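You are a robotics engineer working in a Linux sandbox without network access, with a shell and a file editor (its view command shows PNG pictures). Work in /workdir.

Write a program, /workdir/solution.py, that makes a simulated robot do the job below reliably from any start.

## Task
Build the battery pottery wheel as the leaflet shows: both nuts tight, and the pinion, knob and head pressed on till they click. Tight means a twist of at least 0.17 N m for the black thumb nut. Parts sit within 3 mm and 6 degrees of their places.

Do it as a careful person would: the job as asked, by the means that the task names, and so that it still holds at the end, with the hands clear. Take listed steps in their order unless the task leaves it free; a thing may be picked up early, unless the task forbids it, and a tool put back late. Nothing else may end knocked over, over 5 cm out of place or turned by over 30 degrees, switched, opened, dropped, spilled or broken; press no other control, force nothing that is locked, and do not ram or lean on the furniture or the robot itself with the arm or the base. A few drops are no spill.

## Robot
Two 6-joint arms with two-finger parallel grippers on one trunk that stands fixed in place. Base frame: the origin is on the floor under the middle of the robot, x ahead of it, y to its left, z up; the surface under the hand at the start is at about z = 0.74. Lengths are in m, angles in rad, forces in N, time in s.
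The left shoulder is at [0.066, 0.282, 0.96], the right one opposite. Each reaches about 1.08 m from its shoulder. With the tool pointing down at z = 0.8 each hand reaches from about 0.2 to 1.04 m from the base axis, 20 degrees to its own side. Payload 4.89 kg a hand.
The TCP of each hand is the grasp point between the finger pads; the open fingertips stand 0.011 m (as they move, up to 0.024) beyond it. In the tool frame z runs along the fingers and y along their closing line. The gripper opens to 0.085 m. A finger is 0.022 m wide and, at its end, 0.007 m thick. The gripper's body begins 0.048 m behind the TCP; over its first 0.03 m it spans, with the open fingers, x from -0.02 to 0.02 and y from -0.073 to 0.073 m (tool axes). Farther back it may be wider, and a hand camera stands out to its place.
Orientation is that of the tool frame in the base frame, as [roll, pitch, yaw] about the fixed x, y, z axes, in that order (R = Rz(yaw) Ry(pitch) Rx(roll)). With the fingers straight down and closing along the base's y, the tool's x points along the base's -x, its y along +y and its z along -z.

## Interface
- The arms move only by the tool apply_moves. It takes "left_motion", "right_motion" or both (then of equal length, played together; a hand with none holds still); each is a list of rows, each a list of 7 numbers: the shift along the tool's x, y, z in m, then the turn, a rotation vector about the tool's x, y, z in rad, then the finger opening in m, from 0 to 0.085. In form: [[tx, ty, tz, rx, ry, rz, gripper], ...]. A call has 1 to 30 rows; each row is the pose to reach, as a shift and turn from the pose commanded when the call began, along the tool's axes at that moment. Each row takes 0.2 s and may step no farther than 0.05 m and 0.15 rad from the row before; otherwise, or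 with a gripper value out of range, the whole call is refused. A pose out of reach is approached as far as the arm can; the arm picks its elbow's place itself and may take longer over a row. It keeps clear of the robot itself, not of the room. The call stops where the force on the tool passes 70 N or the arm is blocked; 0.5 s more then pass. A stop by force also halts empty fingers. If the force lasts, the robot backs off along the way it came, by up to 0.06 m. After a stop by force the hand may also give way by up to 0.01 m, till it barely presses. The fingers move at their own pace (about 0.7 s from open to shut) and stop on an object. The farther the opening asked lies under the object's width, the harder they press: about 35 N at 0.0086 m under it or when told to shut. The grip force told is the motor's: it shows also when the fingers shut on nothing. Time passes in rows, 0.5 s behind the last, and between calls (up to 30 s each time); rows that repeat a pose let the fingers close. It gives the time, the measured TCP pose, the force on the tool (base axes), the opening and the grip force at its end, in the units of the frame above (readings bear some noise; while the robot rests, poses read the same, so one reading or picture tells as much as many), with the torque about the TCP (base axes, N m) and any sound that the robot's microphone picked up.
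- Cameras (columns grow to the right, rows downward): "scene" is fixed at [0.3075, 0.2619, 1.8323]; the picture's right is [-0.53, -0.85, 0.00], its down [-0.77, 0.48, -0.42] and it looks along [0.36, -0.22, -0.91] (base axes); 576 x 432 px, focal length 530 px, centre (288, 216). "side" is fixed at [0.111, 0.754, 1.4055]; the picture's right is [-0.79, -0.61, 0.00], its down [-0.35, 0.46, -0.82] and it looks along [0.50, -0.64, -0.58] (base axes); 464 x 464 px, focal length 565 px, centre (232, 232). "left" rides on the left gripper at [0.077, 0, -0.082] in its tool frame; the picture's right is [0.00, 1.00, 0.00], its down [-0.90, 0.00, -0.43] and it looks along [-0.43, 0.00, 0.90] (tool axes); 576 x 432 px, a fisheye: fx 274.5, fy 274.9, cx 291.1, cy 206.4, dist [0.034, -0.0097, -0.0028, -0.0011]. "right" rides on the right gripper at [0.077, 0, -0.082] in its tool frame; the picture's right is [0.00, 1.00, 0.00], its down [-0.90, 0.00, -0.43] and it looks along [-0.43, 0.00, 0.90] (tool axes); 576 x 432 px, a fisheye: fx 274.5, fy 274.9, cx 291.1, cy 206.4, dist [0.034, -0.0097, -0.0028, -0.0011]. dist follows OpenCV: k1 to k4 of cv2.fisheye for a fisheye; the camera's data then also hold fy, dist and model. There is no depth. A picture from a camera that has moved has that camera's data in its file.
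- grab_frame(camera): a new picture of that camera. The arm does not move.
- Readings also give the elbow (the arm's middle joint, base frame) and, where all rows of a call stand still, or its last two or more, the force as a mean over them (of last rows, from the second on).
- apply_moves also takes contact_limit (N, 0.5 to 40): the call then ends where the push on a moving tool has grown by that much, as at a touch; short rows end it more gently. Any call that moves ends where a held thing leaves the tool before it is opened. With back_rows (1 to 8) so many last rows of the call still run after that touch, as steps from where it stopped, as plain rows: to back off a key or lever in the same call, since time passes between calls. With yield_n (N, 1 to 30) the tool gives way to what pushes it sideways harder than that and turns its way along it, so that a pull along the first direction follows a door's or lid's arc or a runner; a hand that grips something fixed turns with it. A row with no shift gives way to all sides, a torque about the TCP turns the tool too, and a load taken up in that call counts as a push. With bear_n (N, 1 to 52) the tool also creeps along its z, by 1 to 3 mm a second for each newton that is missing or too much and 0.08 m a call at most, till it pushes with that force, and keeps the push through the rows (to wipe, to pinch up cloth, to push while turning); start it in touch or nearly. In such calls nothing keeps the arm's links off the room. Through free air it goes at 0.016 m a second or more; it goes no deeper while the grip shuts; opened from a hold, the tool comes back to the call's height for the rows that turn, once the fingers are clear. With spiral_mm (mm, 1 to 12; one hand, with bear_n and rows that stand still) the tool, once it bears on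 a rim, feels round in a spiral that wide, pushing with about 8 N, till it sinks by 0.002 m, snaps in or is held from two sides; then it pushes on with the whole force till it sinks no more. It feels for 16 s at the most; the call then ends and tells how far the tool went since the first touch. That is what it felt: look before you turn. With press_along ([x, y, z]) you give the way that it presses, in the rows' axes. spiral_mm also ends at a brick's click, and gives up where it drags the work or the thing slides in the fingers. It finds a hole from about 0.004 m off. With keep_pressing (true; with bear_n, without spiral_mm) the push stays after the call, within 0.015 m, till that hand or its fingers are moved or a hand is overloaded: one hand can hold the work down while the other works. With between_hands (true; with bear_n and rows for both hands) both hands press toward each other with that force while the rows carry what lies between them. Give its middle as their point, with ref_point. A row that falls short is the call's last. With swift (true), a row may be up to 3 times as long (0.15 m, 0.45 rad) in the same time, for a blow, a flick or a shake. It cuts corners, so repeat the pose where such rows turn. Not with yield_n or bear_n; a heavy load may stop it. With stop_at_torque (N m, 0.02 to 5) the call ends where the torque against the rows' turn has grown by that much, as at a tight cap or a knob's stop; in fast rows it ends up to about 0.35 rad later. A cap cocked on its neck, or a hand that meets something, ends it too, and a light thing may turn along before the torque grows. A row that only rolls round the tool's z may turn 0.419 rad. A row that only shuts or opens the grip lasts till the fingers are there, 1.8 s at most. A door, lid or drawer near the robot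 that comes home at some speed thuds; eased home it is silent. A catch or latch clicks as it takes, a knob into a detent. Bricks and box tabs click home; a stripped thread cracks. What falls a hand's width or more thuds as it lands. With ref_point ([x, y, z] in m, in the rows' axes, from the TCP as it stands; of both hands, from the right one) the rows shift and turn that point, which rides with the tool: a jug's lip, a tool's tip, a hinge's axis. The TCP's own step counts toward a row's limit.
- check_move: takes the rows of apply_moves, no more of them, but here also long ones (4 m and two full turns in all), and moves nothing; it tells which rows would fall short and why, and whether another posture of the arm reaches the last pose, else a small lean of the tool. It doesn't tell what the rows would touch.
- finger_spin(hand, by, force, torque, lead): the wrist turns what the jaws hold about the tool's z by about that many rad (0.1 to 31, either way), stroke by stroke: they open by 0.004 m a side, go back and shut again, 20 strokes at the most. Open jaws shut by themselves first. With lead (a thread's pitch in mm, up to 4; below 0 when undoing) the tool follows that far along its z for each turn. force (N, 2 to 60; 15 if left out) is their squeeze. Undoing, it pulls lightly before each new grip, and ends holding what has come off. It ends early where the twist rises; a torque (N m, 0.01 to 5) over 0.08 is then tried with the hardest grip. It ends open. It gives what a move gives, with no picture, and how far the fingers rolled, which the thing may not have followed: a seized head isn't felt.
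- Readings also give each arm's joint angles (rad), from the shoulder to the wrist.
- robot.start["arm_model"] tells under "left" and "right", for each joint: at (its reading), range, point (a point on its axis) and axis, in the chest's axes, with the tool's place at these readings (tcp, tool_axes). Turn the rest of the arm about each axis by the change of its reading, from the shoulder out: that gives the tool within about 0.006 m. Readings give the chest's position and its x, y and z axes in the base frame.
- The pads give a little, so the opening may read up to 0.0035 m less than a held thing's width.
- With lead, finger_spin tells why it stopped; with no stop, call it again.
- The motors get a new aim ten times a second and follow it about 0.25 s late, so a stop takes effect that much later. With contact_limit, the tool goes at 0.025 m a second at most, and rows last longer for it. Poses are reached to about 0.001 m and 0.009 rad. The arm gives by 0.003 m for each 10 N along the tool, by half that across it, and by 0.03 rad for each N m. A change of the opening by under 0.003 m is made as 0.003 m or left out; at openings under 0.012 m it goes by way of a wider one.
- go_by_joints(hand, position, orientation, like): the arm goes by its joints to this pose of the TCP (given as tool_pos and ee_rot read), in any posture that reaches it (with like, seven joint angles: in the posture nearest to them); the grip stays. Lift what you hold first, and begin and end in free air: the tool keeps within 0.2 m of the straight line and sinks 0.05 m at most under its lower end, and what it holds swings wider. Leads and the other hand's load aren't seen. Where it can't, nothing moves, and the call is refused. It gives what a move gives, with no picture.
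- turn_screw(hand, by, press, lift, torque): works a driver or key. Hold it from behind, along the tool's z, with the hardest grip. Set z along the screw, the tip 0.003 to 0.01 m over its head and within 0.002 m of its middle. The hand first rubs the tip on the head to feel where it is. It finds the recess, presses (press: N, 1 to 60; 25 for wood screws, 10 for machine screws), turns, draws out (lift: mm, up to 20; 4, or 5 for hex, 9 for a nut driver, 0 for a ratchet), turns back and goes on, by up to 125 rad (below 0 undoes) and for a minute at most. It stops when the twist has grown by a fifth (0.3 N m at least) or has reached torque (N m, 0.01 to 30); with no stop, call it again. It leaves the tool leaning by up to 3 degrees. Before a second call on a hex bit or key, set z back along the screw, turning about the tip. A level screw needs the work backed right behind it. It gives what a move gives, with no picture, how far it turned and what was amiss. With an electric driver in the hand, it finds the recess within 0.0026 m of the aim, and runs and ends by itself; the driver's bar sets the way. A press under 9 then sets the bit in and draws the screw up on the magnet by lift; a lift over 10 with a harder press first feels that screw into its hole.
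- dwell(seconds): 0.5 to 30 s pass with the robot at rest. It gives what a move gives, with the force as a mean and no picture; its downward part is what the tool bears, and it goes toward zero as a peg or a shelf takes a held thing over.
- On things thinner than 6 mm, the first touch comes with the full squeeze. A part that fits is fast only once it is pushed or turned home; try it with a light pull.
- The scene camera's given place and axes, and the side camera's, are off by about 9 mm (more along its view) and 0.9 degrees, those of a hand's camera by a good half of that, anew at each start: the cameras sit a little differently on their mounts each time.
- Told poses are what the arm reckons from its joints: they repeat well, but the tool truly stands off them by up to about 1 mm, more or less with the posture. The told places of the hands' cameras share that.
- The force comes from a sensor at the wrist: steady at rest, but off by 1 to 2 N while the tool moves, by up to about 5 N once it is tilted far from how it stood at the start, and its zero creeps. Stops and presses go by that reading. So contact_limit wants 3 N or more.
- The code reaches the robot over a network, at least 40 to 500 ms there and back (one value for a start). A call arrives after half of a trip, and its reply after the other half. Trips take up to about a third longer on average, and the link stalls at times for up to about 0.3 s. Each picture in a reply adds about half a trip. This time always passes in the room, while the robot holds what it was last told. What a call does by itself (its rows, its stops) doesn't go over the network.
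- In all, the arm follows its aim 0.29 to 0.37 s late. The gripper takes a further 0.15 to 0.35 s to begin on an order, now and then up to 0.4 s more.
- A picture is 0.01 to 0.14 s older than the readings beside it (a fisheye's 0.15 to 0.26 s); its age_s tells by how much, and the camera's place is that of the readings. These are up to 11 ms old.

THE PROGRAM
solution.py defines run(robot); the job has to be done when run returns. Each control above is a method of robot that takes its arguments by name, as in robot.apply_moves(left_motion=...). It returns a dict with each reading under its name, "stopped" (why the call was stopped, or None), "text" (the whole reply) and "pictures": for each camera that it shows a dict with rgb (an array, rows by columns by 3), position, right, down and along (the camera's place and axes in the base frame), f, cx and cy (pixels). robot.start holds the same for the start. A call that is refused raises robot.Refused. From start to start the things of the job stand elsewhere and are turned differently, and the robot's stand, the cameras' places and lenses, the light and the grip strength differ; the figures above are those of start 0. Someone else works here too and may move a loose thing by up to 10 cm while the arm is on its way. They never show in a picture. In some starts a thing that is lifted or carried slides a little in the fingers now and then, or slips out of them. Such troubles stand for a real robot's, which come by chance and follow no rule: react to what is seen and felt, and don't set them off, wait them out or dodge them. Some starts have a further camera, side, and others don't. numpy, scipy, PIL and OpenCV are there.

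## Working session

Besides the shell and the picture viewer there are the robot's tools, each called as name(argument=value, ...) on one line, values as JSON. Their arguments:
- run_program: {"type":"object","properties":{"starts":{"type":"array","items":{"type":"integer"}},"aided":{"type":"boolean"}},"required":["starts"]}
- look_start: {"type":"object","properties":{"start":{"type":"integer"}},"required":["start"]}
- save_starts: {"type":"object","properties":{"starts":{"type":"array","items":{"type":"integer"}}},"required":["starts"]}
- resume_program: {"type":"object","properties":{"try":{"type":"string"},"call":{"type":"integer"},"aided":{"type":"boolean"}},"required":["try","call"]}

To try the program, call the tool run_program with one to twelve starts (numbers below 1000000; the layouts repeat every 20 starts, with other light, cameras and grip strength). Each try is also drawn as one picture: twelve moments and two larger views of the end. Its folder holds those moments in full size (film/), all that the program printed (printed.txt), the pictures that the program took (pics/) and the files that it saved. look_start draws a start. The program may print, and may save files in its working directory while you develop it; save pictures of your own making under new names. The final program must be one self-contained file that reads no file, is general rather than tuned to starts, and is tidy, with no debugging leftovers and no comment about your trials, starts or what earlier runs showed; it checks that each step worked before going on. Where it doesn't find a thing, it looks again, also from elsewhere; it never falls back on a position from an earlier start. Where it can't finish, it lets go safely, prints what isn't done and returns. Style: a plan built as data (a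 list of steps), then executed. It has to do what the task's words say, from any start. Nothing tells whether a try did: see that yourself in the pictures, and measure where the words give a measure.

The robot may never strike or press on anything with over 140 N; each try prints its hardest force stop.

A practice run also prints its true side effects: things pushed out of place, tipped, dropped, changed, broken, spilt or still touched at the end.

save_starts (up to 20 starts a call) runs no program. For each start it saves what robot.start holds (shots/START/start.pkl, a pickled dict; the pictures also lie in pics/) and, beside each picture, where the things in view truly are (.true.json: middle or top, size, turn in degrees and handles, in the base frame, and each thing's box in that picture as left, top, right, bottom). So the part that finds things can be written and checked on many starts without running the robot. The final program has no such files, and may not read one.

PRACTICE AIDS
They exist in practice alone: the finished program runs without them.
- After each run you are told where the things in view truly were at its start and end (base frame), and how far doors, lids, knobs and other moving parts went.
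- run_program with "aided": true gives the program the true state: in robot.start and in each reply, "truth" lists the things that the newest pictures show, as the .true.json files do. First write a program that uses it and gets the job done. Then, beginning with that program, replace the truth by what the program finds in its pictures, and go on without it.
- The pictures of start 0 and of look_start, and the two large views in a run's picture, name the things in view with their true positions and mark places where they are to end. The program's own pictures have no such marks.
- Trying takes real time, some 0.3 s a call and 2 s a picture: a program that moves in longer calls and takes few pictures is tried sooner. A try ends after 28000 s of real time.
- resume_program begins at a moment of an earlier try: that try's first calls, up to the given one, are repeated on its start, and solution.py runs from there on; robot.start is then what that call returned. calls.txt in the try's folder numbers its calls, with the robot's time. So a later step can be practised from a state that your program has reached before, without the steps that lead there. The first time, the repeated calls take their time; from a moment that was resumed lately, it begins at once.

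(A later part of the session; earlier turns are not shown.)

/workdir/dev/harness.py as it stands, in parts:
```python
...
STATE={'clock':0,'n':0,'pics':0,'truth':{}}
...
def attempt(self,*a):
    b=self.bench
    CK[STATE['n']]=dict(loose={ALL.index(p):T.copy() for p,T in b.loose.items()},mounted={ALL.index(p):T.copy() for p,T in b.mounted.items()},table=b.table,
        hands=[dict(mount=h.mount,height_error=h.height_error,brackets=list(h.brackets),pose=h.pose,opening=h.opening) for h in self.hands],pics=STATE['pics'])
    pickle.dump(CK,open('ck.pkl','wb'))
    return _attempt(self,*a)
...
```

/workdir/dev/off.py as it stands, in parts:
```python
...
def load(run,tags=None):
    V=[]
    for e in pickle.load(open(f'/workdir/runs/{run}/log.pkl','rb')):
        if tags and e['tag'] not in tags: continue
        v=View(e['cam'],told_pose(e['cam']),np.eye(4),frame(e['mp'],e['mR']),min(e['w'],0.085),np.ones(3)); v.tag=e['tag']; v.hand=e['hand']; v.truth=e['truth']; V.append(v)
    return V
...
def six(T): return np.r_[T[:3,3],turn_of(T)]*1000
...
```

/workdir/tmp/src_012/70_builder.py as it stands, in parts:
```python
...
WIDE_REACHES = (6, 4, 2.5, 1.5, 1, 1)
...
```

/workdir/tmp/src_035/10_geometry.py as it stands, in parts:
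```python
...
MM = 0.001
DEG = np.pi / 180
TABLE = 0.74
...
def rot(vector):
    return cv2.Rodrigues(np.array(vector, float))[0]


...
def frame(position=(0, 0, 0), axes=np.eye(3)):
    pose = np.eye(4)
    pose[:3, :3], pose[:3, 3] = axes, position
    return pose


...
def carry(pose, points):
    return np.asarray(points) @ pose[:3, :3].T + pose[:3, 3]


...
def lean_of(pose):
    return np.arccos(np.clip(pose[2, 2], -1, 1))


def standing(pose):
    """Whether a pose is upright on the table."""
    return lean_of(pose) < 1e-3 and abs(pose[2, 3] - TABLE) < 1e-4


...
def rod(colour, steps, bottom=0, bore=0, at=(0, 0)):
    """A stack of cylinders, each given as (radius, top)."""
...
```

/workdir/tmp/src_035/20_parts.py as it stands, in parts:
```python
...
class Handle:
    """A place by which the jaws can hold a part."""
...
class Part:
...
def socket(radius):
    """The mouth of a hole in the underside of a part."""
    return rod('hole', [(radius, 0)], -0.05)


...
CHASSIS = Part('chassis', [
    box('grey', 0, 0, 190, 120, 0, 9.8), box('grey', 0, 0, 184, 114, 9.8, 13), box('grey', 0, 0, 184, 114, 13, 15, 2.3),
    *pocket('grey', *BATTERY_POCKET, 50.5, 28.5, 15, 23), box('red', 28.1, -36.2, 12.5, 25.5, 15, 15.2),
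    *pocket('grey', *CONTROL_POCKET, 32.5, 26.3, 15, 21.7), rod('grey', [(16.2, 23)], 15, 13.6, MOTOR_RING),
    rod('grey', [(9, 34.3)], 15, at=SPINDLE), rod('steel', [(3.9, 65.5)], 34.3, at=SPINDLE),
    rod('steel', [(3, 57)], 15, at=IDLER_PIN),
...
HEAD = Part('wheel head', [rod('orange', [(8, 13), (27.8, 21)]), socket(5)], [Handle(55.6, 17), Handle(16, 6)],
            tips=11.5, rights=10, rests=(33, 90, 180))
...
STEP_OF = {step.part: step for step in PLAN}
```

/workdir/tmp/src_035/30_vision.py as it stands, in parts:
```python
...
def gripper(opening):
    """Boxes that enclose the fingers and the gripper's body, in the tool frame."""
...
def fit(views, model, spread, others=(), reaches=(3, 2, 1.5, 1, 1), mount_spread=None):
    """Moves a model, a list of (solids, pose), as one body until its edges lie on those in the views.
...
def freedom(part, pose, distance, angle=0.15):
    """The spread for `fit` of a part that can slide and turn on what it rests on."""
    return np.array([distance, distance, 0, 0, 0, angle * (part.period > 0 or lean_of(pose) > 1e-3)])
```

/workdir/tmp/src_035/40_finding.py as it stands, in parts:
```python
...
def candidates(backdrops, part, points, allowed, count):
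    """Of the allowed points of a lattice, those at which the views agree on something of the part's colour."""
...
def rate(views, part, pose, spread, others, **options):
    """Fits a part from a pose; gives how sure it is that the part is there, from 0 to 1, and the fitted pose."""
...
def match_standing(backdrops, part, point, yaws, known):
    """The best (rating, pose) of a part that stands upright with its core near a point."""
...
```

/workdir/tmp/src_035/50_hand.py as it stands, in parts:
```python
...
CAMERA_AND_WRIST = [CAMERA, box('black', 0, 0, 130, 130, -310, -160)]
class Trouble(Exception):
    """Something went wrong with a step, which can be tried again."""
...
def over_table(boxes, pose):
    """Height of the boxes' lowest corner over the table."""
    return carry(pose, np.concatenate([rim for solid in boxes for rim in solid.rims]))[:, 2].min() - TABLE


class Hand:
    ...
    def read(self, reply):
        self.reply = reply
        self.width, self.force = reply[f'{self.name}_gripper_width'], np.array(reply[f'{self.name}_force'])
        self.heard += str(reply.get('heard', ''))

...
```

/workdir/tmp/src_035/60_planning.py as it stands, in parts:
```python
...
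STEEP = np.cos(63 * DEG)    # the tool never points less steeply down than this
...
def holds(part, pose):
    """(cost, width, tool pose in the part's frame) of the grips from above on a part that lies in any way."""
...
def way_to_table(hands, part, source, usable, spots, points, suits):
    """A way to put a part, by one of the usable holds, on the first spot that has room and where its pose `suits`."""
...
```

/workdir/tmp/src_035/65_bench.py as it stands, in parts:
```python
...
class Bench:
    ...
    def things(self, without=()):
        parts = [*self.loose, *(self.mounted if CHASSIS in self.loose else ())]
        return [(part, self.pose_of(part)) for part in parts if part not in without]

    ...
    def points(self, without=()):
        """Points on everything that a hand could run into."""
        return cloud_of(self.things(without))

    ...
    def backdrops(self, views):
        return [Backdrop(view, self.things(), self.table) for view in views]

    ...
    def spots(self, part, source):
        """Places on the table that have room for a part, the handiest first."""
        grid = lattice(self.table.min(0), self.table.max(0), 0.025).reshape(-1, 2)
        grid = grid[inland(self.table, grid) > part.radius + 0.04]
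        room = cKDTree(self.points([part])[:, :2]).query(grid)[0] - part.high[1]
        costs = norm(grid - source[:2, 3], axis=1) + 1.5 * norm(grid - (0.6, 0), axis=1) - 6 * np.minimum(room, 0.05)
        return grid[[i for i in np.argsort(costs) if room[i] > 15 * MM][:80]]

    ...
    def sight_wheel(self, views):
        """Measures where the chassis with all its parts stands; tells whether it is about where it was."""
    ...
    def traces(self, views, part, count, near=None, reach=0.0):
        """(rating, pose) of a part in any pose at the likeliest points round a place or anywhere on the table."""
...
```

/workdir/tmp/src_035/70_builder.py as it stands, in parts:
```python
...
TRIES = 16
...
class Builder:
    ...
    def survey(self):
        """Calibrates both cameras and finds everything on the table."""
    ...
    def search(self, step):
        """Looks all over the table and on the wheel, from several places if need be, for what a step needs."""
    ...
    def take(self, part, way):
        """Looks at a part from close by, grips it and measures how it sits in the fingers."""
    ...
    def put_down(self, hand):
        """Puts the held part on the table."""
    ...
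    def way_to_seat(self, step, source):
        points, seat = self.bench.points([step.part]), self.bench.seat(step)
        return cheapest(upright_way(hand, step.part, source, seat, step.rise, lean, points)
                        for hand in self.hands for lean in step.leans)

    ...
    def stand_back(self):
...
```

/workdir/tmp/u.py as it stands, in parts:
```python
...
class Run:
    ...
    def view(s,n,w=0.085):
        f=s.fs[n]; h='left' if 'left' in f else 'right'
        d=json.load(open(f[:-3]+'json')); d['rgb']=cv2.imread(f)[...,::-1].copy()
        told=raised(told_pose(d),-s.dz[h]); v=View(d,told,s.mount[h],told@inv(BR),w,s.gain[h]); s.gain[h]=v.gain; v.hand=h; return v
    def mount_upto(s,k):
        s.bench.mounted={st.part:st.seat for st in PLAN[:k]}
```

View /workdir/tmp/a.png

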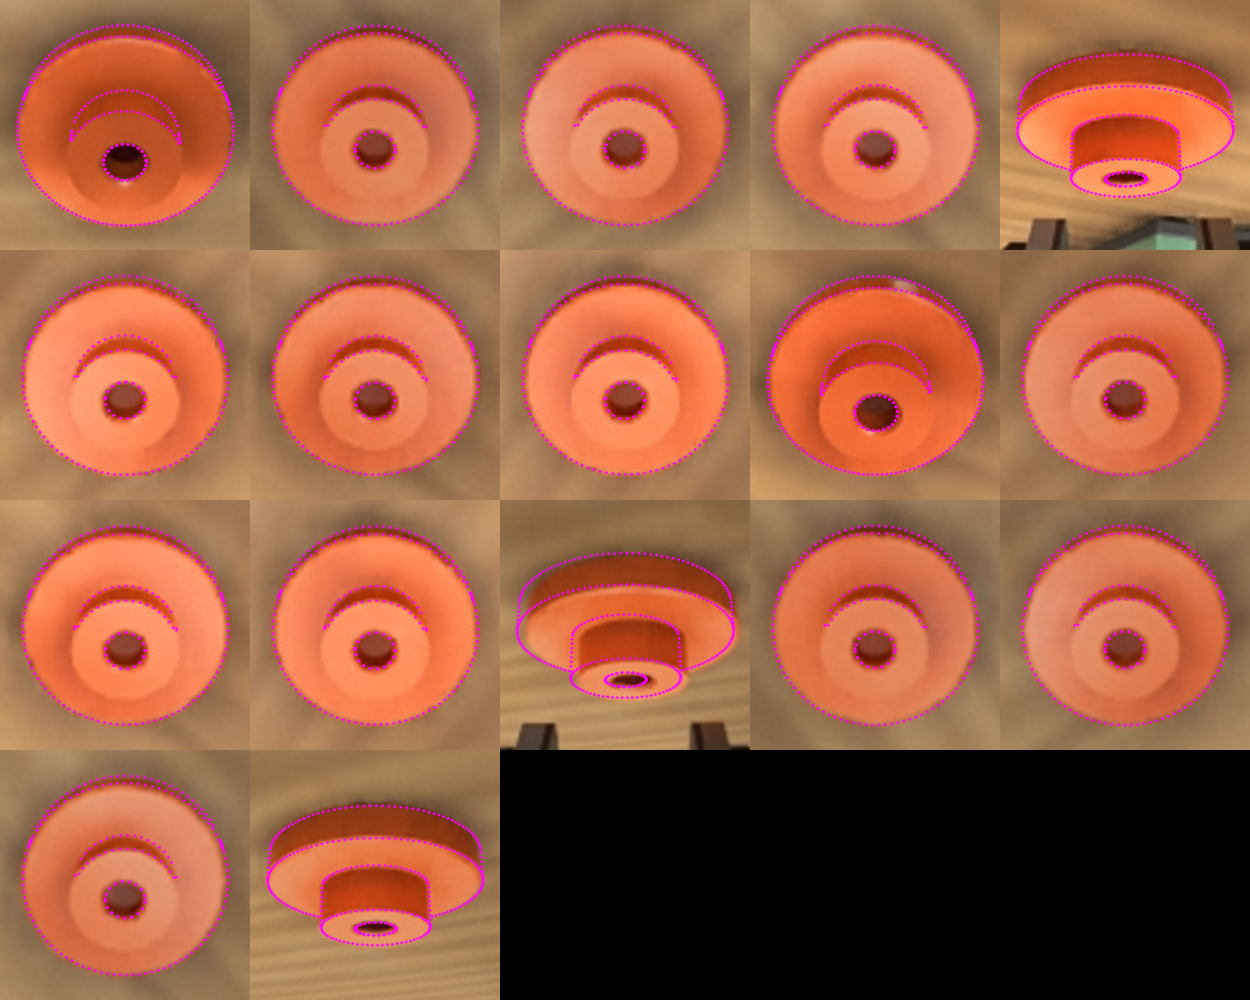

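```bash
cd /workdir && grep -n -A1 "^HEAD" dev/src/20_parts.py; grep -n "^TRIES" dev/src/70_builder.py; cat dev/build.sh; cat dev/exp.py; cat dev/harness.py | head -80; ls tmp/*stub* tmp/sol* 2>/dev/null; nproc; cat runs/034_start0/solution.py | head -20
```

```text
111:HEAD = Part('wheel head', [rod('orange', [(8, 13), (27.8, 21)]), socket(5)], [Handle(55.6, 17), Handle(16, 6)],
112-            tips=11.5, rights=10, rests=(33, 90, 180))
3:TRIES = 16
#!/bin/sh
cat /workdir/dev/src/[0-9]*.py > /workdir/dev/wheel.py
"""Practice drops: the program lets each part go on purpose, to try its recovery."""
import harness, wheel, numpy as np
from wheel import *
from harness import note, STATE
def install(rng,share=1.0,only=None):
    done=set(); orig=Builder.line_up
    def line_up(self,hand,step,place):
        part=step.part
        if part not in done and (only is None or part.name in only):
            done.add(part)
            if rng.random()<share:
                load=hand.load
                over=raised(self.bench.seat(step,place@load.held),step.rise+20*MM)@inv(load.held)
                t=1.0 if rng.random()<0.45 else rng.uniform(0.1,0.95)
                lean=rng.choice([0,0,15,35])*DEG; a=rng.uniform(0,6.28)
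                start=hand.pose; way=hand.between(start,over,0.005); tgt=way[int(t*(len(way)-1))].copy()
                tgt[2,3]=max(over[2,3],start[2,3]+0.08); tgt[:2,3]+=rng.uniform(-0.03,0.03,2)
                if part is COVER: lean=0
                tgt[:3,:3]=rot(lean*np.array([np.cos(a),np.sin(a),0]))@tgt[:3,:3]
                pts=self.bench.points()
                while min(hand.room(tgt,load.width+0.012,pts),clearance(part.bounds,tgt@load.held,pts))<0.012: tgt=raised(tgt,0.005)
                tgt=hand.nearest_reached(tgt)
                self.travel(hand,tgt)
                note('DROP',part.name,float(t),float(lean/DEG),(tgt@load.held)[:3,3]*1000,'in chassis',(inv(self.bench.loose[CHASSIS])@tgt@load.held)[:3,3]*1000)
                hand.load=None; hand.opening=min(0.085,load.width+0.014)
                d=unit(np.r_[(over-start)[:2,3],0])*0.008
                hand.play([hand.nearest_reached(frame(d*k)@tgt) for k in (1,2,3,4)]); hand.set_opening(0)
                hand.load=load; hand.check_hold()
        return orig(self,hand,step,place)
    Builder.line_up=line_up
def steps(builder,last=None):
    for step in PLAN:
        if step.part in builder.bench.mounted: continue
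        needs=[p for p in (step.onto,step.meshes,SLEEVE if step.part is IDLER else None,BEARING if step.part is SPINDLE_GEAR else None,COVER if PLAN.index(step)>8 else None) if p not in (None,CHASSIS)]
        if any(p not in builder.bench.mounted for p in needs): print('skip',step.part.name); continue
        try: builder.carry_out(step)
        except (Hopeless,Trouble) as e: note('FAILED',step.part.name,e); print('FAILED',step.part.name,e,STATE['n'])
        if step.part.name==last: break
    builder.stand_back()
def drops(seed=0,share=1.0,only=None,last=None):
    def body(robot):
        install(np.random.default_rng([seed,int(abs(robot.start['left_tool_pos'][0])*1e4)]),share,only)
        builder=Builder(robot); builder.survey(); steps(builder,last)
    return body
def resume(run,call,last=None,**drop):
    def body(robot):
        if drop: install(np.random.default_rng(drop.pop('seed',0)),**drop)
        builder=Builder(robot); harness.restore(builder,run,call); steps(builder,last)
    return body
def tilts(): 
    return [(t['name'][-4:],t.get('tilt'),round(t['centre'][2]*1000),t.get('yaw')) for t in STATE['last'] or [] if 'guide' in t['name']]
def arms(variants,res=None):
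    def body(robot):
        b=Builder(robot); S=STEP_OF; bench=b.bench
        if res: harness.restore(b,*res)
        else:
            b.survey()
            for p in (COVER,*NUTS): b.carry_out(S[p])
        for k,(ps,as_) in enumerate(variants):
            S[POST].snug,S[GUIDE_ARM].snug=ps,as_; note('VARIANT',ps,as_)
            b.carry_out(S[GUIDE_ARM]); t0=tilts()
            if k<2: robot.dwell(seconds=30); robot.dwell(seconds=30); robot.grab_frame(camera='scene')
            print(ps,as_,t0,tilts(),b.setbacks)
            if k<len(variants)-1:
                bench.unmount(GUIDE_ARM); b.setbacks=2; b.attempt(b.restand,S[GUIDE_ARM],False); bench.unmount(POST)
        b.stand_back()
    return body
def levels(n,res=None):
    def body(robot):
        b=Builder(robot); S=STEP_OF; bench=b.bench; step=S[GUIDE_ARM]
        if res: harness.restore(b,*res)
        else: b.survey()
        for p in (COVER,NUTS[0],PAN,POST,GUIDE_ARM):
            if p not in bench.mounted: b.carry_out(S[p])
        print('first',tilts())
        for k in range(n):
            bench.loose[GUIDE_ARM]=bench.loose[CHASSIS]@bench.mounted.pop(GUIDE_ARM)
            good=wheel.SNUG; wheel.SNUG=-good; note('PROVOKE')
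            ok=b.attempt(b.straighten,step); wheel.SNUG=good
            if not (ok and b.attempt(b.level,step)): b.carry_out(step)
            print(tilts())
        b.stand_back()
    return body
def pinch(res,variants,reps=3,turn=-70,side=1):
    def body(robot):
        b=Builder(robot); bench=b.bench; harness.restore(b,*res); step=PLAN[-1]; hand=b.hands[side]; w=18.6*MM; play=10*MM
        def tool(lean,h,depth,snug):
            foot=upright(*bench.seat(STEP_OF[POST])[:3,3],yaw_of(bench.seat(step)))@frame((snug*MM,0,0))
            return backed(foot@frame((0,0,h*MM),tool_axes(turn*DEG,lean*DEG)),tip_reach(w)-depth*MM)
        def T(): hand.look(); return [(t[1],t[3]) for t in tilts()]
        hand.opening=w+play; b.travel(hand,backed(tool(55,24,6,0),0.055))
        for v in variants:
          hand.go(backed(tool(55,24,6,0),0.055)); bench.check_wheel([hand.look()]); hand.go(backed(tool(55,24,6,0),0.045),tool(55,24,6,0),contact_limit=6)
          for k in range(reps):
            hand.go(tool(55,24,6,-2)); hand.set_opening(0); hand.set_opening(w+play); t0=T()
            *g,mode=v
            st=hand.move(tool(*g[:3],0 if mode=='push' else g[3]),contact_limit=6); idle=hand.force
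            if mode=='push': hand.move(tool(*g[:3],g[3]+play/2/MM),step=MM)
            else: hand.set_opening(0)
            f=hand.force-idle; t1=T()
            if mode=='relief': hand.move(frame((*(SG*f)[:2],0))@hand.pose)
            f2=hand.force-idle
            if mode=='push': hand.move(tool(*g[:3],0),step=2*MM)
            else: hand.set_opening(w+play)
            print(v,st or '',t0,f.round(1),t1,f2.round(1),T())
            hand.go(tool(55,24,6,0))
        hand.go(backed(hand.pose,0.055))
    return body
SG=0.2*MM
def pinch2(res,variants,reps=3,turn=-70,side=1):
    def body(robot):
        b=Builder(robot); bench=b.bench; harness.restore(b,*res); step=PLAN[-1]; hand=b.hands[side]; w=18.6*MM; play=10*MM
        def tool(snug,z=0,back=0,lean=55,h=24,depth=6):
            foot=upright(*bench.seat(STEP_OF[POST])[:3,3],yaw_of(bench.seat(step)))@frame((snug*MM,0,z*MM),rot([0,-back*DEG,0]))
            return backed(foot@frame((0,0,h*MM),tool_axes(turn*DEG,lean*DEG)),tip_reach(w)-depth*MM)
        def T(): hand.look(); return '/'.join(f'{t[1]}' for t in tilts())+f"y{tilts()[-1][3]:.0f}"
        hand.opening=w+play; b.travel(hand,backed(tool(0),0.055))
        for v in variants:
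          hand.go(backed(tool(0),0.055)); bench.check_wheel([hand.look()]); hand.go(backed(tool(0),0.045),tool(0),contact_limit=6)
          for k in range(reps):
            hand.go(tool(-2)); hand.set_opening(0); hand.set_opening(w+play); out=[T()]
            hand.go(tool(*v[0])); idle=hand.force; hand.set_opening(0)
            for m in v[1:]: hand.move(tool(*m),step=MM)
            out+=[(hand.force-idle).round(0),T()]
            hand.set_opening(w+play)
            print(v if k==0 else '',*out,T())
            hand.go(tool(0))
        hand.go(backed(hand.pose,0.055))
    return body
def sides(robot,pick=None,up=0.035):
    import pickle
    from arm import Arm
    L=pickle.load(open('/workdir/tmp/sides.pkl','rb')); b=Builder(robot); bench=b.bench
    k=int(abs(robot.start['left_tool_pos'][0])*1e4); k=KEYS.get(k,0)
    L=[x for x in L if pick(x)] if pick else L[k::4]
    log=open('sides.txt','w'); Q={}; AR={h.name:Arm(robot.start,h.name) for h in b.hands}; bad=[]
    def jo(h): return np.array(h.reply[f'{h.name}_joint angles'])
    for h in b.hands:
        def play(poses,h=h,orig=h.play,**o):
            for f in range(0,len(poses),22):
                batch=poses[f:f+22]
                rows=[[*map(float,(*s[:3,3],*turn_of(s),h.opening))] for s in inv(h.pose)@np.array(batch)]
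                t=robot.check_move(**{f'{h.name}_motion':rows})['text']; q0=jo(h); c0=h.reply['clock']
                st=orig(batch,**o); q=q0[[0,1,3,4,5,6]]
                for p in batch: q=AR[h.name].ik(p[:3,3],p[:3,:3],q) if q is not None else None
                dev=None if q is None else float(abs(q-jo(h)[[0,1,3,4,5,6]]).max())
                odd=st or 'every row is in reach' not in t or dev is None or dev>0.1
                print('  ','ODD' if odd else '',len(batch),round(h.opening,3),round(h.reply['clock']-c0,1),jo(h).round(2),dev and round(dev,2),st,t[:400] if odd else '',h.reply['text'][:300] if st else '',file=log,flush=True)
                if odd: bad.append(1)
                if st: return st
        h.play=play
    for s,name,turn,lean,p,ch,cost in L:
        h=next(h for h in b.hands if h.name==name); print(s,name,turn,lean,file=log,flush=True); bad.clear()
        bench.loose={CHASSIS:raised(ch,up)}; bench.mounted={st.part:st.seat for st in PLAN}; p=raised(p,up)
        pt=carry(bench.pose_of(GUIDE_ARM),GUIDE_ARM.middle)
        try:
            h.opening=0.0286 if turn else WIDE_OPEN; b.travel(h,backed(p,0.055)); h.go(p); h.go(backed(p,0.055)); h.set_opening(WIDE_OPEN)
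            b.travel(h,h.nearest_reached(backed(frame(pt,tool_axes(h.outward(pt)-85*DEG)),0.12)))
        except Trouble as e:
            try:
                h.read(robot.go_by_joints(hand=name,position=[0.5,0.4*h.side,1.1],orientation=[np.pi,0,np.pi],like=robot.start[f'{name}_joint angles'])); h.pose=h.measured
            except robot.Refused as e: print('refused',e); break
        if bad: print('odd',s,name,turn,lean)
    print('done',len(L))
KEYS= {7005: 0, 4833: 1, 5242: 2, 6361: 3}
def probe(robot):
    s=robot.start; print(s.get('text','')[:900])
    b=Builder(robot); bench=b.bench; h=b.hands[0]; b.hands[1].pose=b.hands[1].rest
    bench.loose[CHASSIS]=upright(.725,.042,TABLE,-93*DEG); bench.loose[LEAFLET]=upright(1.08,0,TABLE,0)
    for st in PLAN: bench.mounted[st.part]=st.seat
    def play(poses,orig=h.play,**o):
        for f in range(0,len(poses),22):
            batch=poses[f:f+22]
            rows=[[*map(float,(*s[:3,3],*turn_of(s),h.opening))] for s in inv(h.pose)@np.array(batch)]
            print(robot.check_move(left_motion=rows)['text'][:500]); c=h.reply['clock']
            st=orig(batch,**o); print(len(batch),st,h.reply['clock']-c,h.reply['left_joint angles'],h.reply['left_tool_pos'],h.reply['left_force'])
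            if st: return st
    h.play=play; h.opening=WIDE_OPEN; pt=carry(bench.pose_of(GUIDE_ARM),GUIDE_ARM.middle)
    b.travel(h,h.nearest_reached(backed(frame(pt,tool_axes(h.outward(pt)-85*DEG)),0.12)))
def probe2(chunk,opening=WIDE_OPEN,n=14,**opt):
  def body(robot):
    from arm import Arm
    import pickle
    A=Arm(pickle.load(open('/workdir/shots/3/start.pkl','rb')),'left')
    b=Builder(robot); bench=b.bench; h=b.hands[0]; b.hands[1].pose=b.hands[1].rest
    bench.loose[CHASSIS]=upright(.725,.042,TABLE,-93*DEG); bench.loose[LEAFLET]=upright(1.08,0,TABLE,0)
    for st in PLAN: bench.mounted[st.part]=st.seat
    def play(poses,orig=h.play,**o):
        poses=poses[:n]
        for f in range(0,len(poses),chunk):
            batch=poses[f:f+chunk]; c=h.reply['clock']
            st=orig(batch,**opt); q=np.array(h.reply['left_joint angles'])[[0,1,3,4,5,6]]
            print(f,batch[-1][:3,3].round(3),round(float(lean_of(batch[-1])/DEG)),(st or '')[:70],round(h.reply['clock']-c,1),q,h.reply['left_tool_pos'],h.reply['left_force'],A.fk(q)[2][3:].round(2).tolist())
            if st: return st
    h.play=play; h.opening=opening; pt=carry(bench.pose_of(GUIDE_ARM),GUIDE_ARM.middle)
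    b.travel(h,h.nearest_reached(backed(frame(pt,tool_axes(h.outward(pt)-85*DEG)),0.12)))
  return body
"""Development wrapper: logs notes, calls and views."""
import os; os.environ['OMP_NUM_THREADS']=os.environ['OPENBLAS_NUM_THREADS']='1'
import sys,pickle,time,traceback; sys.path.insert(0,'/workdir/dev')
import off, wheel, numpy as np, cv2
from off import six
STATE={'clock':0,'n':0,'pics':0,'truth':{}}
ALL=[wheel.CHASSIS,wheel.LEAFLET]+[st.part for st in wheel.PLAN]
def fmt(a):
    if isinstance(a,np.ndarray): return str((six(a) if a.shape==(4,4) else a).round(1)).replace('  ',' ').replace('  ',' ')
    if isinstance(a,float): return f'{a:.4g}' if abs(a)<0.1 else f'{a:.2f}'
    return str(a)[:70]
def note(*a,show=None):
    if a[0]=='found' and STATE['n']>30:
        p=next(q for q in ALL if q.name==a[1]); mid=wheel.carry(a[3],p.middle)
        ts=[t for t in STATE['truth'].values() if off.NAMES.get(t['name']) is p or 'nut' in t['name'] and 'nut' in p.name]
        if ts:
            t=min(ts,key=lambda t:np.linalg.norm(t['centre']-mid)); a=(*a,'lean',float(np.degrees(wheel.lean_of(a[3]))),'| err',(mid-t['centre'])*1000,'tilt',t.get('tilt'))
    with open('notes.txt','a') as f: f.write(f"[{STATE['n']} {STATE['clock']:.0f}s p{STATE['pics']}] "+' '.join(fmt(x) for x in a)+'\n')
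    if show:
        os.makedirs('ov',exist_ok=True); v,p,T=show
        cv2.imwrite(f"ov/{STATE['pics']:03d}_{p.name.replace(' ','')}.jpg",off.overlay(v,p.solids,T,300,margin=14)[...,::-1])
wheel.note=note
class Spy:
    def __init__(s,r): s.r=r; s.start=r.start; s.Refused=r.Refused; s.see(r.start)
    def see(s,o):
        for t in o.get('truth') or []: STATE['truth'][t['name'] if 'nut' not in t['name'] else (round(t['centre'][0],2),round(t['centre'][1],2))]=t
    def __getattr__(s,n):
        def call(**k):
            o=getattr(s.r,n)(**k); STATE['n']+=1
            if n=='check_move': return o
            STATE['clock']=o.get('clock',STATE['clock']); s.see(o)
            if n=='grab_frame': STATE['pics']+=1; STATE['last']=o.get('truth')
            else:
                h='left' if 'left_motion' in k or k.get('hand')=='left' else 'right'
                extra=[l for l in o['text'].split('\n') if not l.startswith(('left','right','chest','clock'))]
                ks=[x for x in o if not x.startswith(('left','right','chest')) and x not in('clock','text','stopped','pictures','truth')]
                with open('calls.log','a') as f: f.write(f"[{STATE['n']} {STATE['clock']:.1f}] {n} {h} { {a:(b if 'motion' not in a else len(b)) for a,b in k.items()} } p={o[h+'_tool_pos']} F={o[h+'_force']} M={o[h+'_wrist_torque']} w={o[h+'_gripper_width']} g={o[h+'_finger_force']} {extra} {ks}\n")
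            return o
        return call
VIEWS=[]
_look=wheel.Hand.look
def look(self):
    v=_look(self)
    if self.load:
        for t in STATE.get('last') or []:
            if (off.NAMES.get(t['name']) is self.load.part or 'nut' in t['name'] and 'nut' in self.load.part.name) and t['centre'][2]>0.775 and np.linalg.norm(t['centre']-v.tool[:3,3])<0.08:
                note('   truth in hand',(wheel.carry(np.linalg.inv(v.tool),t['centre'])-wheel.carry(self.load.held,self.load.part.middle))*1000,'tilt',t.get('tilt'))
    VIEWS.append(dict(n=STATE['pics'],call=STATE['n'],hand=self.name,pose=v.pose,told=v.told,tool=v.tool,w=self.width,focal=v.focal,centre=v.centre,dist=v.distortion,truth=STATE.get('last'))); return v
wheel.Hand.look=look
def run(robot,body=None):
    t0=time.time(); c0=time.process_time()
    try: (body or wheel.run)(Spy(robot))
    except Exception as e: print('EXC',repr(e),traceback.extract_tb(e.__traceback__)[-1][1:3]); traceback.print_exc(file=open('trace.txt','w'))
    pickle.dump(VIEWS,open('views.pkl','wb'))
    print('sim',STATE['clock'],'real',round(time.time()-t0),'cpu',round(time.process_time()-c0),'pics',STATE['pics'])

CK={}
_attempt=wheel.Builder.attempt
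def attempt(self,*a):
    b=self.bench
    CK[STATE['n']]=dict(loose={ALL.index(p):T.copy() for p,T in b.loose.items()},mounted={ALL.index(p):T.copy() for p,T in b.mounted.items()},table=b.table,
        hands=[dict(mount=h.mount,height_error=h.height_error,brackets=list(h.brackets),pose=h.pose,opening=h.opening) for h in self.hands],pics=STATE['pics'])
    pickle.dump(CK,open('ck.pkl','wb'))
    return _attempt(self,*a)
wheel.Builder.attempt=attempt
def restore(builder,run,call):
    c=pickle.load(open(f'/workdir/runs/{run}/ck.pkl','rb'))[call]; b=builder.bench
    b.loose={ALL[i]:T for i,T in c['loose'].items()}; b.mounted={ALL[i]:T for i,T in c['mounted'].items()}; b.table=c['table']
    for h,d in zip(builder.hands,c['hands']): h.__dict__.update(d)
    STATE['n']=call; STATE['pics']=c['pics']
tmp/solution_014.py
tmp/solution_023.py
tmp/solution_028.py
tmp/solution_035.py
2
import sys; sys.path.insert(0,'/workdir/dev')
import harness, exp
def run(robot): harness.run(robot, exp.sides)
```

```bash
cd /workdir && cat > tmp/h3.py <<'E'
import sys; sys.path.insert(0,'tmp')
from u import *
from multiprocessing import Pool
R=pickle.load(open('tmp/R81.pkl','rb'))
def head(rh,zh,H,R_=27.8,s=5,**k): return Part('wheel head',[rod('orange',[(rh,zh),(R_,H)]),socket(s)],**k)
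OLD=head(8,13,21,rests=(33,90,180)); NEW=head(14,12,21,rests=(90,180))
b=R.bench; ch=list(b.loose.values())[0]; b.loose={CHASSIS:ch}; R.mount_upto(13)
b.sight_wheel([R.view(n) for n in (299,301,303)])
cases={'pan':([307,309,311],(0.79,0.17)),'u1':([341,343,345],(0.604,0)),'u2':([364,366,368],(0.6,0)),'u3':([385,388,390],(0.6,0)),'e1':([439,441,443],(0.6,0)),'e2':([467,469,471],(0.6,0)),'u4':([504,506,508],(0.6,0)),'e3':([555,557,559],(0.6,0))}
def go(a):
    k,new=a; ns,near=cases[k]; V=[R.view(n) for n in ns]; p=NEW if new else OLD
    m=b.traces(V,p,2,np.array(near),0.08)[:1]
    return f"{k} {'new' if new else 'old'} "+' '.join(f'{r:.3f} {carry(q,p.middle)*1000} lean {lean_of(q)/DEG:.0f}' for r,q in m)
with Pool(4) as P:
    for l in P.map(go,[(k,n) for k in cases for n in (0,1)]): print(l)
E
time python tmp/h3.py
```

```text
pan old 0.352 [782.14 180.09 833.  ] lean 72
pan new 0.370 [770.6  181.36 836.33] lean 106
u1 old 0.248 [603.93  -0.81 750.53] lean 180
u1 new 0.441 [603.9   -0.77 750.53] lean 180
u2 old 0.210 [598.55   1.65 750.58] lean 1
u2 new 0.399 [598.67   1.63 750.53] lean 180
u3 old 0.234 [597.4    5.67 750.53] lean 180
u3 new 0.412 [597.35   5.64 750.53] lean 180
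e1 old 0.093 [610.94  -8.94 769.57] lean 107
e1 new 0.391 [612.56 -10.02 767.8 ] lean 90
e2 old 0.029 [613.79 -13.36 763.33] lean 50
e2 new 0.470 [610.45  -8.97 767.8 ] lean 90
u4 old 0.229 [606.1   -1.74 750.53] lean 180
u4 new 0.374 [606.08  -1.73 750.53] lean 180
e3 old 0.236 [609.62 -10.71 767.8 ] lean 90
e3 new 0.394 [609.85 -11.29 767.8 ] lean 90
real	1m57.737s
user	3m46.475s
sys	0m0.761s
```

```bash
cd /workdir && python - <<'E'
p='dev/src/20_parts.py'; s=open(p).read()
s=s.replace("""[rod('orange', [(8, 13), (27.8, 21)]), socket(5)], [Handle(55.6, 17), Handle(16, 6)],
            tips=11.5, rights=10, rests=(33, 90, 180))""","""[rod('orange', [(14, 12), (27.8, 21)]), socket(5)], [Handle(55.6, 17), Handle(28, 5)],
            tips=11.5, rights=30, rests=(90, 180))""")
open(p,'w').write(s)
p='dev/src/70_builder.py'; s=open(p).read(); s=s.replace('TRIES = 16','TRIES = 24'); open(p,'w').write(s)
E
sh dev/build.sh; diff -r dev/src tmp/src_035
cat > tmp/h4.py <<'E'
import sys; sys.path.insert(0,'tmp')
from u import *
from multiprocessing import Pool
def head(rh,zh,H,R_=27.8,s=5,**k): return Part('wheel head',[rod('orange',[(rh,zh),(R_,H)]),socket(s)],**k)
OLD=head(8,13,21,rests=(33,90,180))
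def go(a):
    s,n1,n2=a; R=Run(f'035_start{s}'); b=R.bench; out=[]
    V=[R.view(n) for n in list(R.fs)[:14]]
    for name,p in (('old',OLD),('new',HEAD)):
        known,bd=b.things(),b.backdrops(V); level=TABLE+p.core[2]
        grid=b.grid((*b.table.min(0),level),(*b.table.max(0),level),3*MM)
        m=sorted((match_standing(bd,p,pt,[0],known) for pt in candidates(bd,p,*grid,6)),key=lambda m:-m[0])
        r1,T1=rate([R.view(n1,0.0676)],p,m[0][1],freedom(p,m[0][1],0.005),[],reaches=WIDE_REACHES)
        T2,s2=fit([R.view(n2,0.055)],[(p.solids,T1)],freedom(p,T1,MM,0.03),[])
        out.append(f'{s} {name} survey {[round(float(x[0]),2) for x in m[:2]]} {six(m[0][1])[:2]} close {r1:.2f} {six(T1)[:2]} held {s2:.2f} {six(T2)[:2]}')
    return '\n'.join(out)
with Pool(2) as P:
    for l in P.map(go,[(81,288,291),(86,289,293),(89,301,304),(90,376,379)]): print(l)
E
time python tmp/h4.py; cat tmp/mc.py
```

```text
diff -r dev/src/20_parts.py tmp/src_035/20_parts.py
111,112c111,112
< HEAD = Part('wheel head', [rod('orange', [(14, 12), (27.8, 21)]), socket(5)], [Handle(55.6, 17), Handle(28, 5)],
<             tips=11.5, rights=30, rests=(90, 180))
---
> HEAD = Part('wheel head', [rod('orange', [(8, 13), (27.8, 21)]), socket(5)], [Handle(55.6, 17), Handle(16, 6)],
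>             tips=11.5, rights=10, rests=(33, 90, 180))
diff -r dev/src/70_builder.py tmp/src_035/70_builder.py
3c3
< TRIES = 24
---
> TRIES = 16
81 old survey [0.3, 0.04] [866.38  41.84] close 0.49 [867.35  42.03] held 0.46 [867.36  42.26]
81 new survey [0.33, 0.04] [866.54  41.86] close 0.48 [867.29  42.03] held 0.45 [867.3   42.25]
86 old survey [0.44, 0.04] [ 684.88 -164.86] close 0.47 [ 685.59 -164.59] held 0.49 [ 685.36 -164.3 ]
86 new survey [0.44, 0.05] [ 684.89 -164.87] close 0.45 [ 685.57 -164.57] held 0.49 [ 685.33 -164.29]
89 old survey [0.41, 0.0] [ 794.11 -139.53] close 0.46 [ 794.15 -139.1 ] held 0.44 [ 794.61 -140.07]
89 new survey [0.4, 0.0] [ 793.99 -139.42] close 0.45 [ 794.1  -139.06] held 0.45 [ 794.57 -140.04]
90 old survey [0.25, 0.08] [ 694.96 -282.27] close 0.39 [ 694.09 -281.7 ] held 0.48 [ 694.32 -281.82]
90 new survey [0.27, 0.08] [ 694.95 -282.27] close 0.39 [ 694.03 -281.69] held 0.48 [ 694.27 -281.82]
import sys; sys.path.insert(0,'/workdir/tmp')
from r3 import *
import multiprocessing as mp
def sample_pose(b,p,tilt,where,rng):
    ch=b.loose[CHASSIS]; known=b.things(); pts=b.points()
    z=TABLE if where=='table' else TABLE+(0.0645 if COVER in b.mounted else 0.015)
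    obst=cKDTree(pts[pts[:,2]>z+0.0015])
    def ok(P):
        c=carry(P,p.cloud); core=carry(inv(ch),carry(P,p.core))
        return obst.query(c)[0].min()>0.002 and headroom(c,known).min()>-0.001 and (where=='table' or (abs(core[:2])<(0.08,0.048)).all())
    for _ in range(300):
        spin=rng.choice([0,90,180,270]) if p.keyed and tilt==90 else 0
        if p is GUIDE_ARM and tilt: spin=90
        xy=ch[:2,3]+rng.uniform(-0.17,0.17,2) if where=='table' else carry(ch,(*rng.uniform(-1,1,2)*(0.09,0.06),0))[:2]
        P=upright(*xy,0,rng.uniform(0,6.3))@frame(axes=rot([0,tilt*DEG,0]))@upright(0,0,0,spin*DEG)
        P[2,3]=z-carry(P,p.cloud)[:,2].min()
        if ok(P):
            d=frame((*unit(rng.normal(size=2))*0.001,0))
            for _ in range(rng.integers(0,40)):
                if not ok(d@P): break
                P=d@P
            return P
def job(a):
    k,i,tilt,where,seed=a; rng=np.random.default_rng(seed); B=builder(k); b=B.bench; s=PLAN[i]; p=s.part
    for e in PLAN[:i]: b.loose.pop(e.part,None); b.mounted[e.part]=e.seat
    b.loose.pop(p,None); P=sample_pose(b,p,tilt,where,rng)
    if P is None: return '-',0
    b.loose[p]=P; t0=time.process_time()
    got=[]
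    def take(part,way): got.append(way); raise Trouble()
    B.take=take
    try: B.restand(s,False)
    except (Trouble,Hopeless): pass
    w=got[0] if got else Way()
    if not w.hand: return 'X',time.process_time()-t0
    e=np.degrees(lean_of(w.place@inv(w.pick)@P))
    return (f'{e:.0f}' if e<=p.rights+0.5 else f'[{e:.0f}]')+("'" if w.play<0.01 else ''),time.process_time()-t0
if __name__=='__main__':
  n=int(sys.argv[1])
  with mp.Pool(2) as Pl:
    for i,s in enumerate(PLAN):
        p=s.part
        if p in (COVER,NUTS[0]) or len(sys.argv)>2 and not any(k in p.name for k in sys.argv[2:]): continue
        for tilt in p.rests:
            out=[];T=0
            for where in ('table','wheel')[tilt==0:]:
                R=Pl.map(job,[((3*j+i)%20,i,tilt,where,j+100*i) for j in range(n)]); out.append(where+' '+' '.join(r[0] for r in R)); T=max(T,*[r[1] for r in R])
            print(p.name[-8:],tilt,' | '.join(out),f'{T:.0f}s',flush=True)
real	0m40.639s
user	1m18.033s
sys	0m1.024s
```

```bash
cd /workdir && cat >> dev/exp.py <<'E'
def headflip(robot):
    b=Builder(robot); b.survey(); bench=b.bench; step=STEP_OF[HEAD]; orig=wheel.stance
    def lean(): return round(float(lean_of(bench.loose[HEAD])/DEG)) if HEAD in bench.loose else None
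    def lay(tilt):
        def forced(part,hold,width,lying):
            for sign in (1,-1):
                if abs(hold[2,1])<0.3:
                    pose=frame(axes=rot(hold[:3,1]*sign*tilt*DEG)); steep=-pose[2,:3]@hold[:3,2]
                    if steep>STEEP:
                        pose[2,3]=TABLE-carry(pose,part.cloud)[:,2].min()
                        if over_table(gripper(width)+CAMERA_AND_WRIST,pose@hold)>1.5*MM: return 4*(1-steep),pose
            return np.inf,None
        b.search(step); src=bench.loose[HEAD]; wheel.stance=forced
        way=way_to_table(b.hands,HEAD,src,list(holds(HEAD,src)),bench.spots(HEAD,src),bench.points([HEAD]),lambda p:True); wheel.stance=orig
        if not way.hand: raise Trouble('no way')
        b.take(HEAD,way); way.hand.load.place=way.place; b.put_down(way.hand)
    out=[lean()]
    for k in range(4):
        if (lean() or 0)>170: break
        b.attempt(lay,90 if (lean() or 0)<45 else 160); out.append(lean())
    print('laid',out,STATE['n']); out=[]
    for k in range(6):
        b.search(step)
        if standing(bench.loose[HEAD]): break
        b.attempt(b.restand,step,False); out.append(lean())
    print('righted',out,STATE['n'])
    way=b.way_to_seat(step,bench.loose[HEAD]); print('regrip',b.attempt(b.take,HEAD,way),way.hand.width); b.stand_back()
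E
cat > solution.py <<'E'
import sys; sys.path.insert(0,'/workdir/dev')
import harness, exp
def run(robot): harness.run(robot, exp.headflip)
E
```

```text
(no output)
```

run_program(starts=[1,6,9,14], aided=true)

```text
start 1: the program ran to its end; ended at 433 s after 125 calls; force stops 0; side effects: pw head is still touched; picture: runs/036_start1/film.png
truly, at the start (base frame, m): wheel chassis middle [0.74, 0.15, 0.776], turned -90.0 degrees; battery pack middle [0.614, 0.419, 0.749], turned -106.0 degrees; blue speed control middle [0.763, 0.336, 0.77], turned 162.0 degrees; motor middle [0.678, 0.345, 0.758], turned -60.0 degrees; black spacer sleeve middle [0.674, 0.007, 0.754], turned -136.0 degrees; brass thrust bearing middle [0.612, 0.161, 0.744], turned -2.0 degrees; yellow idler gear middle [0.655, -0.076, 0.748], turned -29.0 degrees; spindle gear middle [0.78, -0.313, 0.763], turned 21.0 degrees; green wheel cover middle [0.967, 0.499, 0.775], turned -176.0 degrees; purple slip pan middle [0.947, -0.186, 0.753], turned -9.0 degrees; teal guide post middle [0.572, 0.3, 0.771], turned 89.0 degrees; teal guide arm middle [0.852, -0.091, 0.747], turned -112.0 degrees; red pinion middle [0.899, 0.129, 0.748], turned 91.0 degrees; black thumb nut middle [0.728, -0.063, 0.746], turned -162.0 degrees; black thumb nut middle [0.627, 0.04, 0.746], turned -53.0 degrees; white speed knob middle [0.748, 0.282, 0.748], turned -84.0 degrees
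truly, at the end (base frame, m): wheel chassis middle [0.74, 0.15, 0.776], turned -90.0 degrees; battery pack middle [0.614, 0.419, 0.749], turned -106.0 degrees; blue speed control middle [0.763, 0.336, 0.77], turned 162.0 degrees; motor middle [0.678, 0.345, 0.758], turned -60.0 degrees; black spacer sleeve middle [0.674, 0.007, 0.754], turned -136.0 degrees; brass thrust bearing middle [0.612, 0.161, 0.744], turned -2.0 degrees; yellow idler gear middle [0.655, -0.076, 0.748], turned -29.0 degrees; spindle gear middle [0.78, -0.313, 0.763], turned 21.0 degrees; green wheel cover middle [0.967, 0.499, 0.775], turned -176.0 degrees; purple slip pan middle [0.947, -0.186, 0.753], turned -9.0 degrees; teal guide post middle [0.572, 0.3, 0.771], turned 89.0 degrees; teal guide arm middle [0.852, -0.091, 0.747], turned -112.0 degrees; red pinion middle [0.899, 0.129, 0.748], turned 91.0 degrees; black thumb nut middle [0.728, -0.063, 0.746], turned -162.0 degrees; black thumb nut middle [0.627, 0.04, 0.746], turned -53.0 degrees; white speed knob middle [0.748, 0.282, 0.748], turned -84.0 degrees
laid [0, 90, 180] 88
righted [0] 117
regrip True 0.0556
The hands could not be cleared: the wheel head has turned in the fingers
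sim 432.9 real 608 cpu 167 pics 40

start 6: the program ran to its end; ended at 453 s after 143 calls; force stops 0; side effects: none; picture: runs/036_start6/film.png
truly, at the start (base frame, m): wheel chassis middle [0.769, 0.055, 0.776], turned -114.0 degrees; battery pack middle [0.531, -0.014, 0.749], turned 56.0 degrees; blue speed control middle [0.725, 0.223, 0.77], turned 147.0 degrees; motor middle [0.7, 0.286, 0.758], turned -15.0 degrees; black spacer sleeve middle [0.833, -0.133, 0.754], turned -2.0 degrees; brass thrust bearing middle [0.576, -0.227, 0.744], turned -68.0 degrees; yellow idler gear middle [0.623, 0.026, 0.748], turned 56.0 degrees; spindle gear middle [0.614, -0.053, 0.763], turned -55.0 degrees; green wheel cover middle [0.625, 0.426, 0.775], turned 35.0 degrees; purple slip pan middle [0.628, -0.389, 0.753], turned 107.0 degrees; teal guide post middle [0.747, -0.307, 0.771], turned -12.0 degrees; teal guide arm middle [0.598, -0.158, 0.747], turned 81.0 degrees; red pinion middle [0.574, 0.123, 0.748], turned -140.0 degrees; black thumb nut middle [0.525, -0.121, 0.746], turned -83.0 degrees; black thumb nut middle [0.866, -0.33, 0.746], turned 48.0 degrees; white speed knob middle [0.641, 0.178, 0.748], turned 45.0 degrees
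truly, at the end (base frame, m): wheel chassis middle [0.769, 0.055, 0.776], turned -114.0 degrees; battery pack middle [0.531, -0.014, 0.749], turned 56.0 degrees; blue speed control middle [0.725, 0.223, 0.77], turned 147.0 degrees; motor middle [0.7, 0.286, 0.758], turned -15.0 degrees; black spacer sleeve middle [0.833, -0.133, 0.754], turned -2.0 degrees; brass thrust bearing middle [0.576, -0.227, 0.744], turned -68.0 degrees; yellow idler gear middle [0.623, 0.026, 0.748], turned 56.0 degrees; spindle gear middle [0.614, -0.053, 0.763], turned -55.0 degrees; green wheel cover middle [0.625, 0.426, 0.775], turned 35.0 degrees; purple slip pan middle [0.628, -0.389, 0.753], turned 107.0 degrees; teal guide post middle [0.747, -0.307, 0.771], turned -12.0 degrees; teal guide arm middle [0.598, -0.158, 0.747], turned 81.0 degrees; red pinion middle [0.574, 0.123, 0.748], turned -140.0 degrees; black thumb nut middle [0.525, -0.121, 0.746], turned -83.0 degrees; black thumb nut middle [0.866, -0.33, 0.746], turned 48.0 degrees; white speed knob middle [0.641, 0.178, 0.748], turned 45.0 degrees
laid [0, 90, 180] 88
righted [90, 0] 129
regrip True 0.056
sim 453.1 real 657 cpu 189 pics 42

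start 9: the program ran to its end; ended at 710 s after 222 calls; force stops 0; side effects: none; picture: runs/036_start9/film.png
truly, at the start (base frame, m): wheel chassis middle [0.764, 0.043, 0.776], turned -95.0 degrees; battery pack middle [0.63, -0.079, 0.749], turned -150.0 degrees; blue speed control middle [0.823, 0.217, 0.77], turned -50.0 degrees; motor middle [0.696, 0.271, 0.758], turned 134.0 degrees; black spacer sleeve middle [0.725, -0.211, 0.754], turned 123.0 degrees; brass thrust bearing middle [0.871, -0.063, 0.744], turned -165.0 degrees; yellow idler gear middle [0.888, 0.156, 0.748], turned 83.0 degrees; spindle gear middle [0.655, 0.207, 0.763], turned 80.0 degrees; green wheel cover middle [0.873, 0.353, 0.775], turned 97.0 degrees; purple slip pan middle [0.832, -0.37, 0.753], turned -79.0 degrees; teal guide post middle [0.854, -0.143, 0.771], turned 50.0 degrees; teal guide arm middle [0.774, -0.256, 0.747], turned 73.0 degrees; red pinion middle [0.601, 0.077, 0.748], turned 71.0 degrees; black thumb nut middle [0.609, -0.163, 0.746], turned -157.0 degrees; black thumb nut middle [0.831, -0.278, 0.746], turned -59.0 degrees; white speed knob middle [0.561, 0.209, 0.748], turned 9.0 degrees
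truly, at the end (base frame, m): wheel chassis middle [0.764, 0.043, 0.776], turned -95.0 degrees; battery pack middle [0.63, -0.079, 0.749], turned -150.0 degrees; blue speed control middle [0.823, 0.217, 0.77], turned -50.0 degrees; motor middle [0.696, 0.271, 0.758], turned 134.0 degrees; black spacer sleeve middle [0.725, -0.211, 0.754], turned 123.0 degrees; brass thrust bearing middle [0.871, -0.063, 0.744], turned -165.0 degrees; yellow idler gear middle [0.888, 0.156, 0.748], turned 83.0 degrees; spindle gear middle [0.655, 0.207, 0.763], turned 80.0 degrees; green wheel cover middle [0.873, 0.353, 0.775], turned 97.0 degrees; purple slip pan middle [0.832, -0.37, 0.753], turned -79.0 degrees; teal guide post middle [0.854, -0.143, 0.771], turned 50.0 degrees; teal guide arm middle [0.774, -0.256, 0.747], turned 73.0 degrees; red pinion middle [0.601, 0.077, 0.748], turned 71.0 degrees; black thumb nut middle [0.609, -0.163, 0.746], turned -157.0 degrees; black thumb nut middle [0.831, -0.278, 0.746], turned -59.0 degrees; white speed knob middle [0.561, 0.209, 0.748], turned 9.0 degrees
laid [0, None, None, 65, 65] 139
righted [None, 0] 208
regrip True 0.0552
sim 710.4 real 1037 cpu 352 pics 81

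start 14: the program ran to its end; ended at 512 s after 174 calls; force stops 0; side effects: none; picture: runs/036_start14/film.png
truly, at the start (base frame, m): wheel chassis middle [0.579, 0.042, 0.776], turned -83.0 degrees; battery pack middle [0.521, 0.365, 0.749], turned -31.0 degrees; blue speed control middle [0.482, 0.219, 0.77], turned -101.0 degrees; motor middle [0.54, 0.429, 0.758], turned 164.0 degrees; black spacer sleeve middle [0.679, -0.178, 0.754], turned 67.0 degrees; brass thrust bearing middle [0.686, 0.198, 0.744], turned 174.0 degrees; yellow idler gear middle [0.721, 0.048, 0.748], turned -41.0 degrees; spindle gear middle [0.486, -0.294, 0.763], turned 147.0 degrees; green wheel cover middle [0.785, 0.428, 0.775], turned -102.0 degrees; purple slip pan middle [0.715, -0.27, 0.753], turned -116.0 degrees; teal guide post middle [0.442, -0.061, 0.771], turned 5.0 degrees; teal guide arm middle [0.58, -0.298, 0.747], turned -150.0 degrees; red pinion middle [0.663, 0.299, 0.748], turned -21.0 degrees; black thumb nut middle [0.536, -0.163, 0.746], turned 37.0 degrees; black thumb nut middle [0.622, -0.116, 0.746], turned -111.0 degrees; white speed knob middle [0.768, 0.17, 0.748], turned -178.0 degrees
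truly, at the end (base frame, m): wheel chassis middle [0.579, 0.042, 0.776], turned -83.0 degrees; battery pack middle [0.521, 0.365, 0.749], turned -31.0 degrees; blue speed control middle [0.482, 0.219, 0.77], turned -101.0 degrees; motor middle [0.54, 0.429, 0.758], turned 164.0 degrees; black spacer sleeve middle [0.679, -0.178, 0.754], turned 67.0 degrees; brass thrust bearing middle [0.686, 0.198, 0.744], turned 174.0 degrees; yellow idler gear middle [0.721, 0.048, 0.748], turned -41.0 degrees; spindle gear middle [0.486, -0.294, 0.763], turned 147.0 degrees; green wheel cover middle [0.785, 0.428, 0.775], turned -102.0 degrees; purple slip pan middle [0.715, -0.27, 0.753], turned -116.0 degrees; teal guide post middle [0.442, -0.061, 0.771], turned 5.0 degrees; teal guide arm middle [0.58, -0.298, 0.747], turned -150.0 degrees; red pinion middle [0.663, 0.299, 0.748], turned -21.0 degrees; black thumb nut middle [0.536, -0.163, 0.746], turned 37.0 degrees; black thumb nut middle [0.622, -0.116, 0.746], turned -111.0 degrees; white speed knob middle [0.768, 0.17, 0.748], turned -178.0 degrees
laid [0, 0, None, 69, 69] 108
righted [None, 0] 160
regrip True 0.0556
sim 512.1 real 720 cpu 209 pics 62
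```

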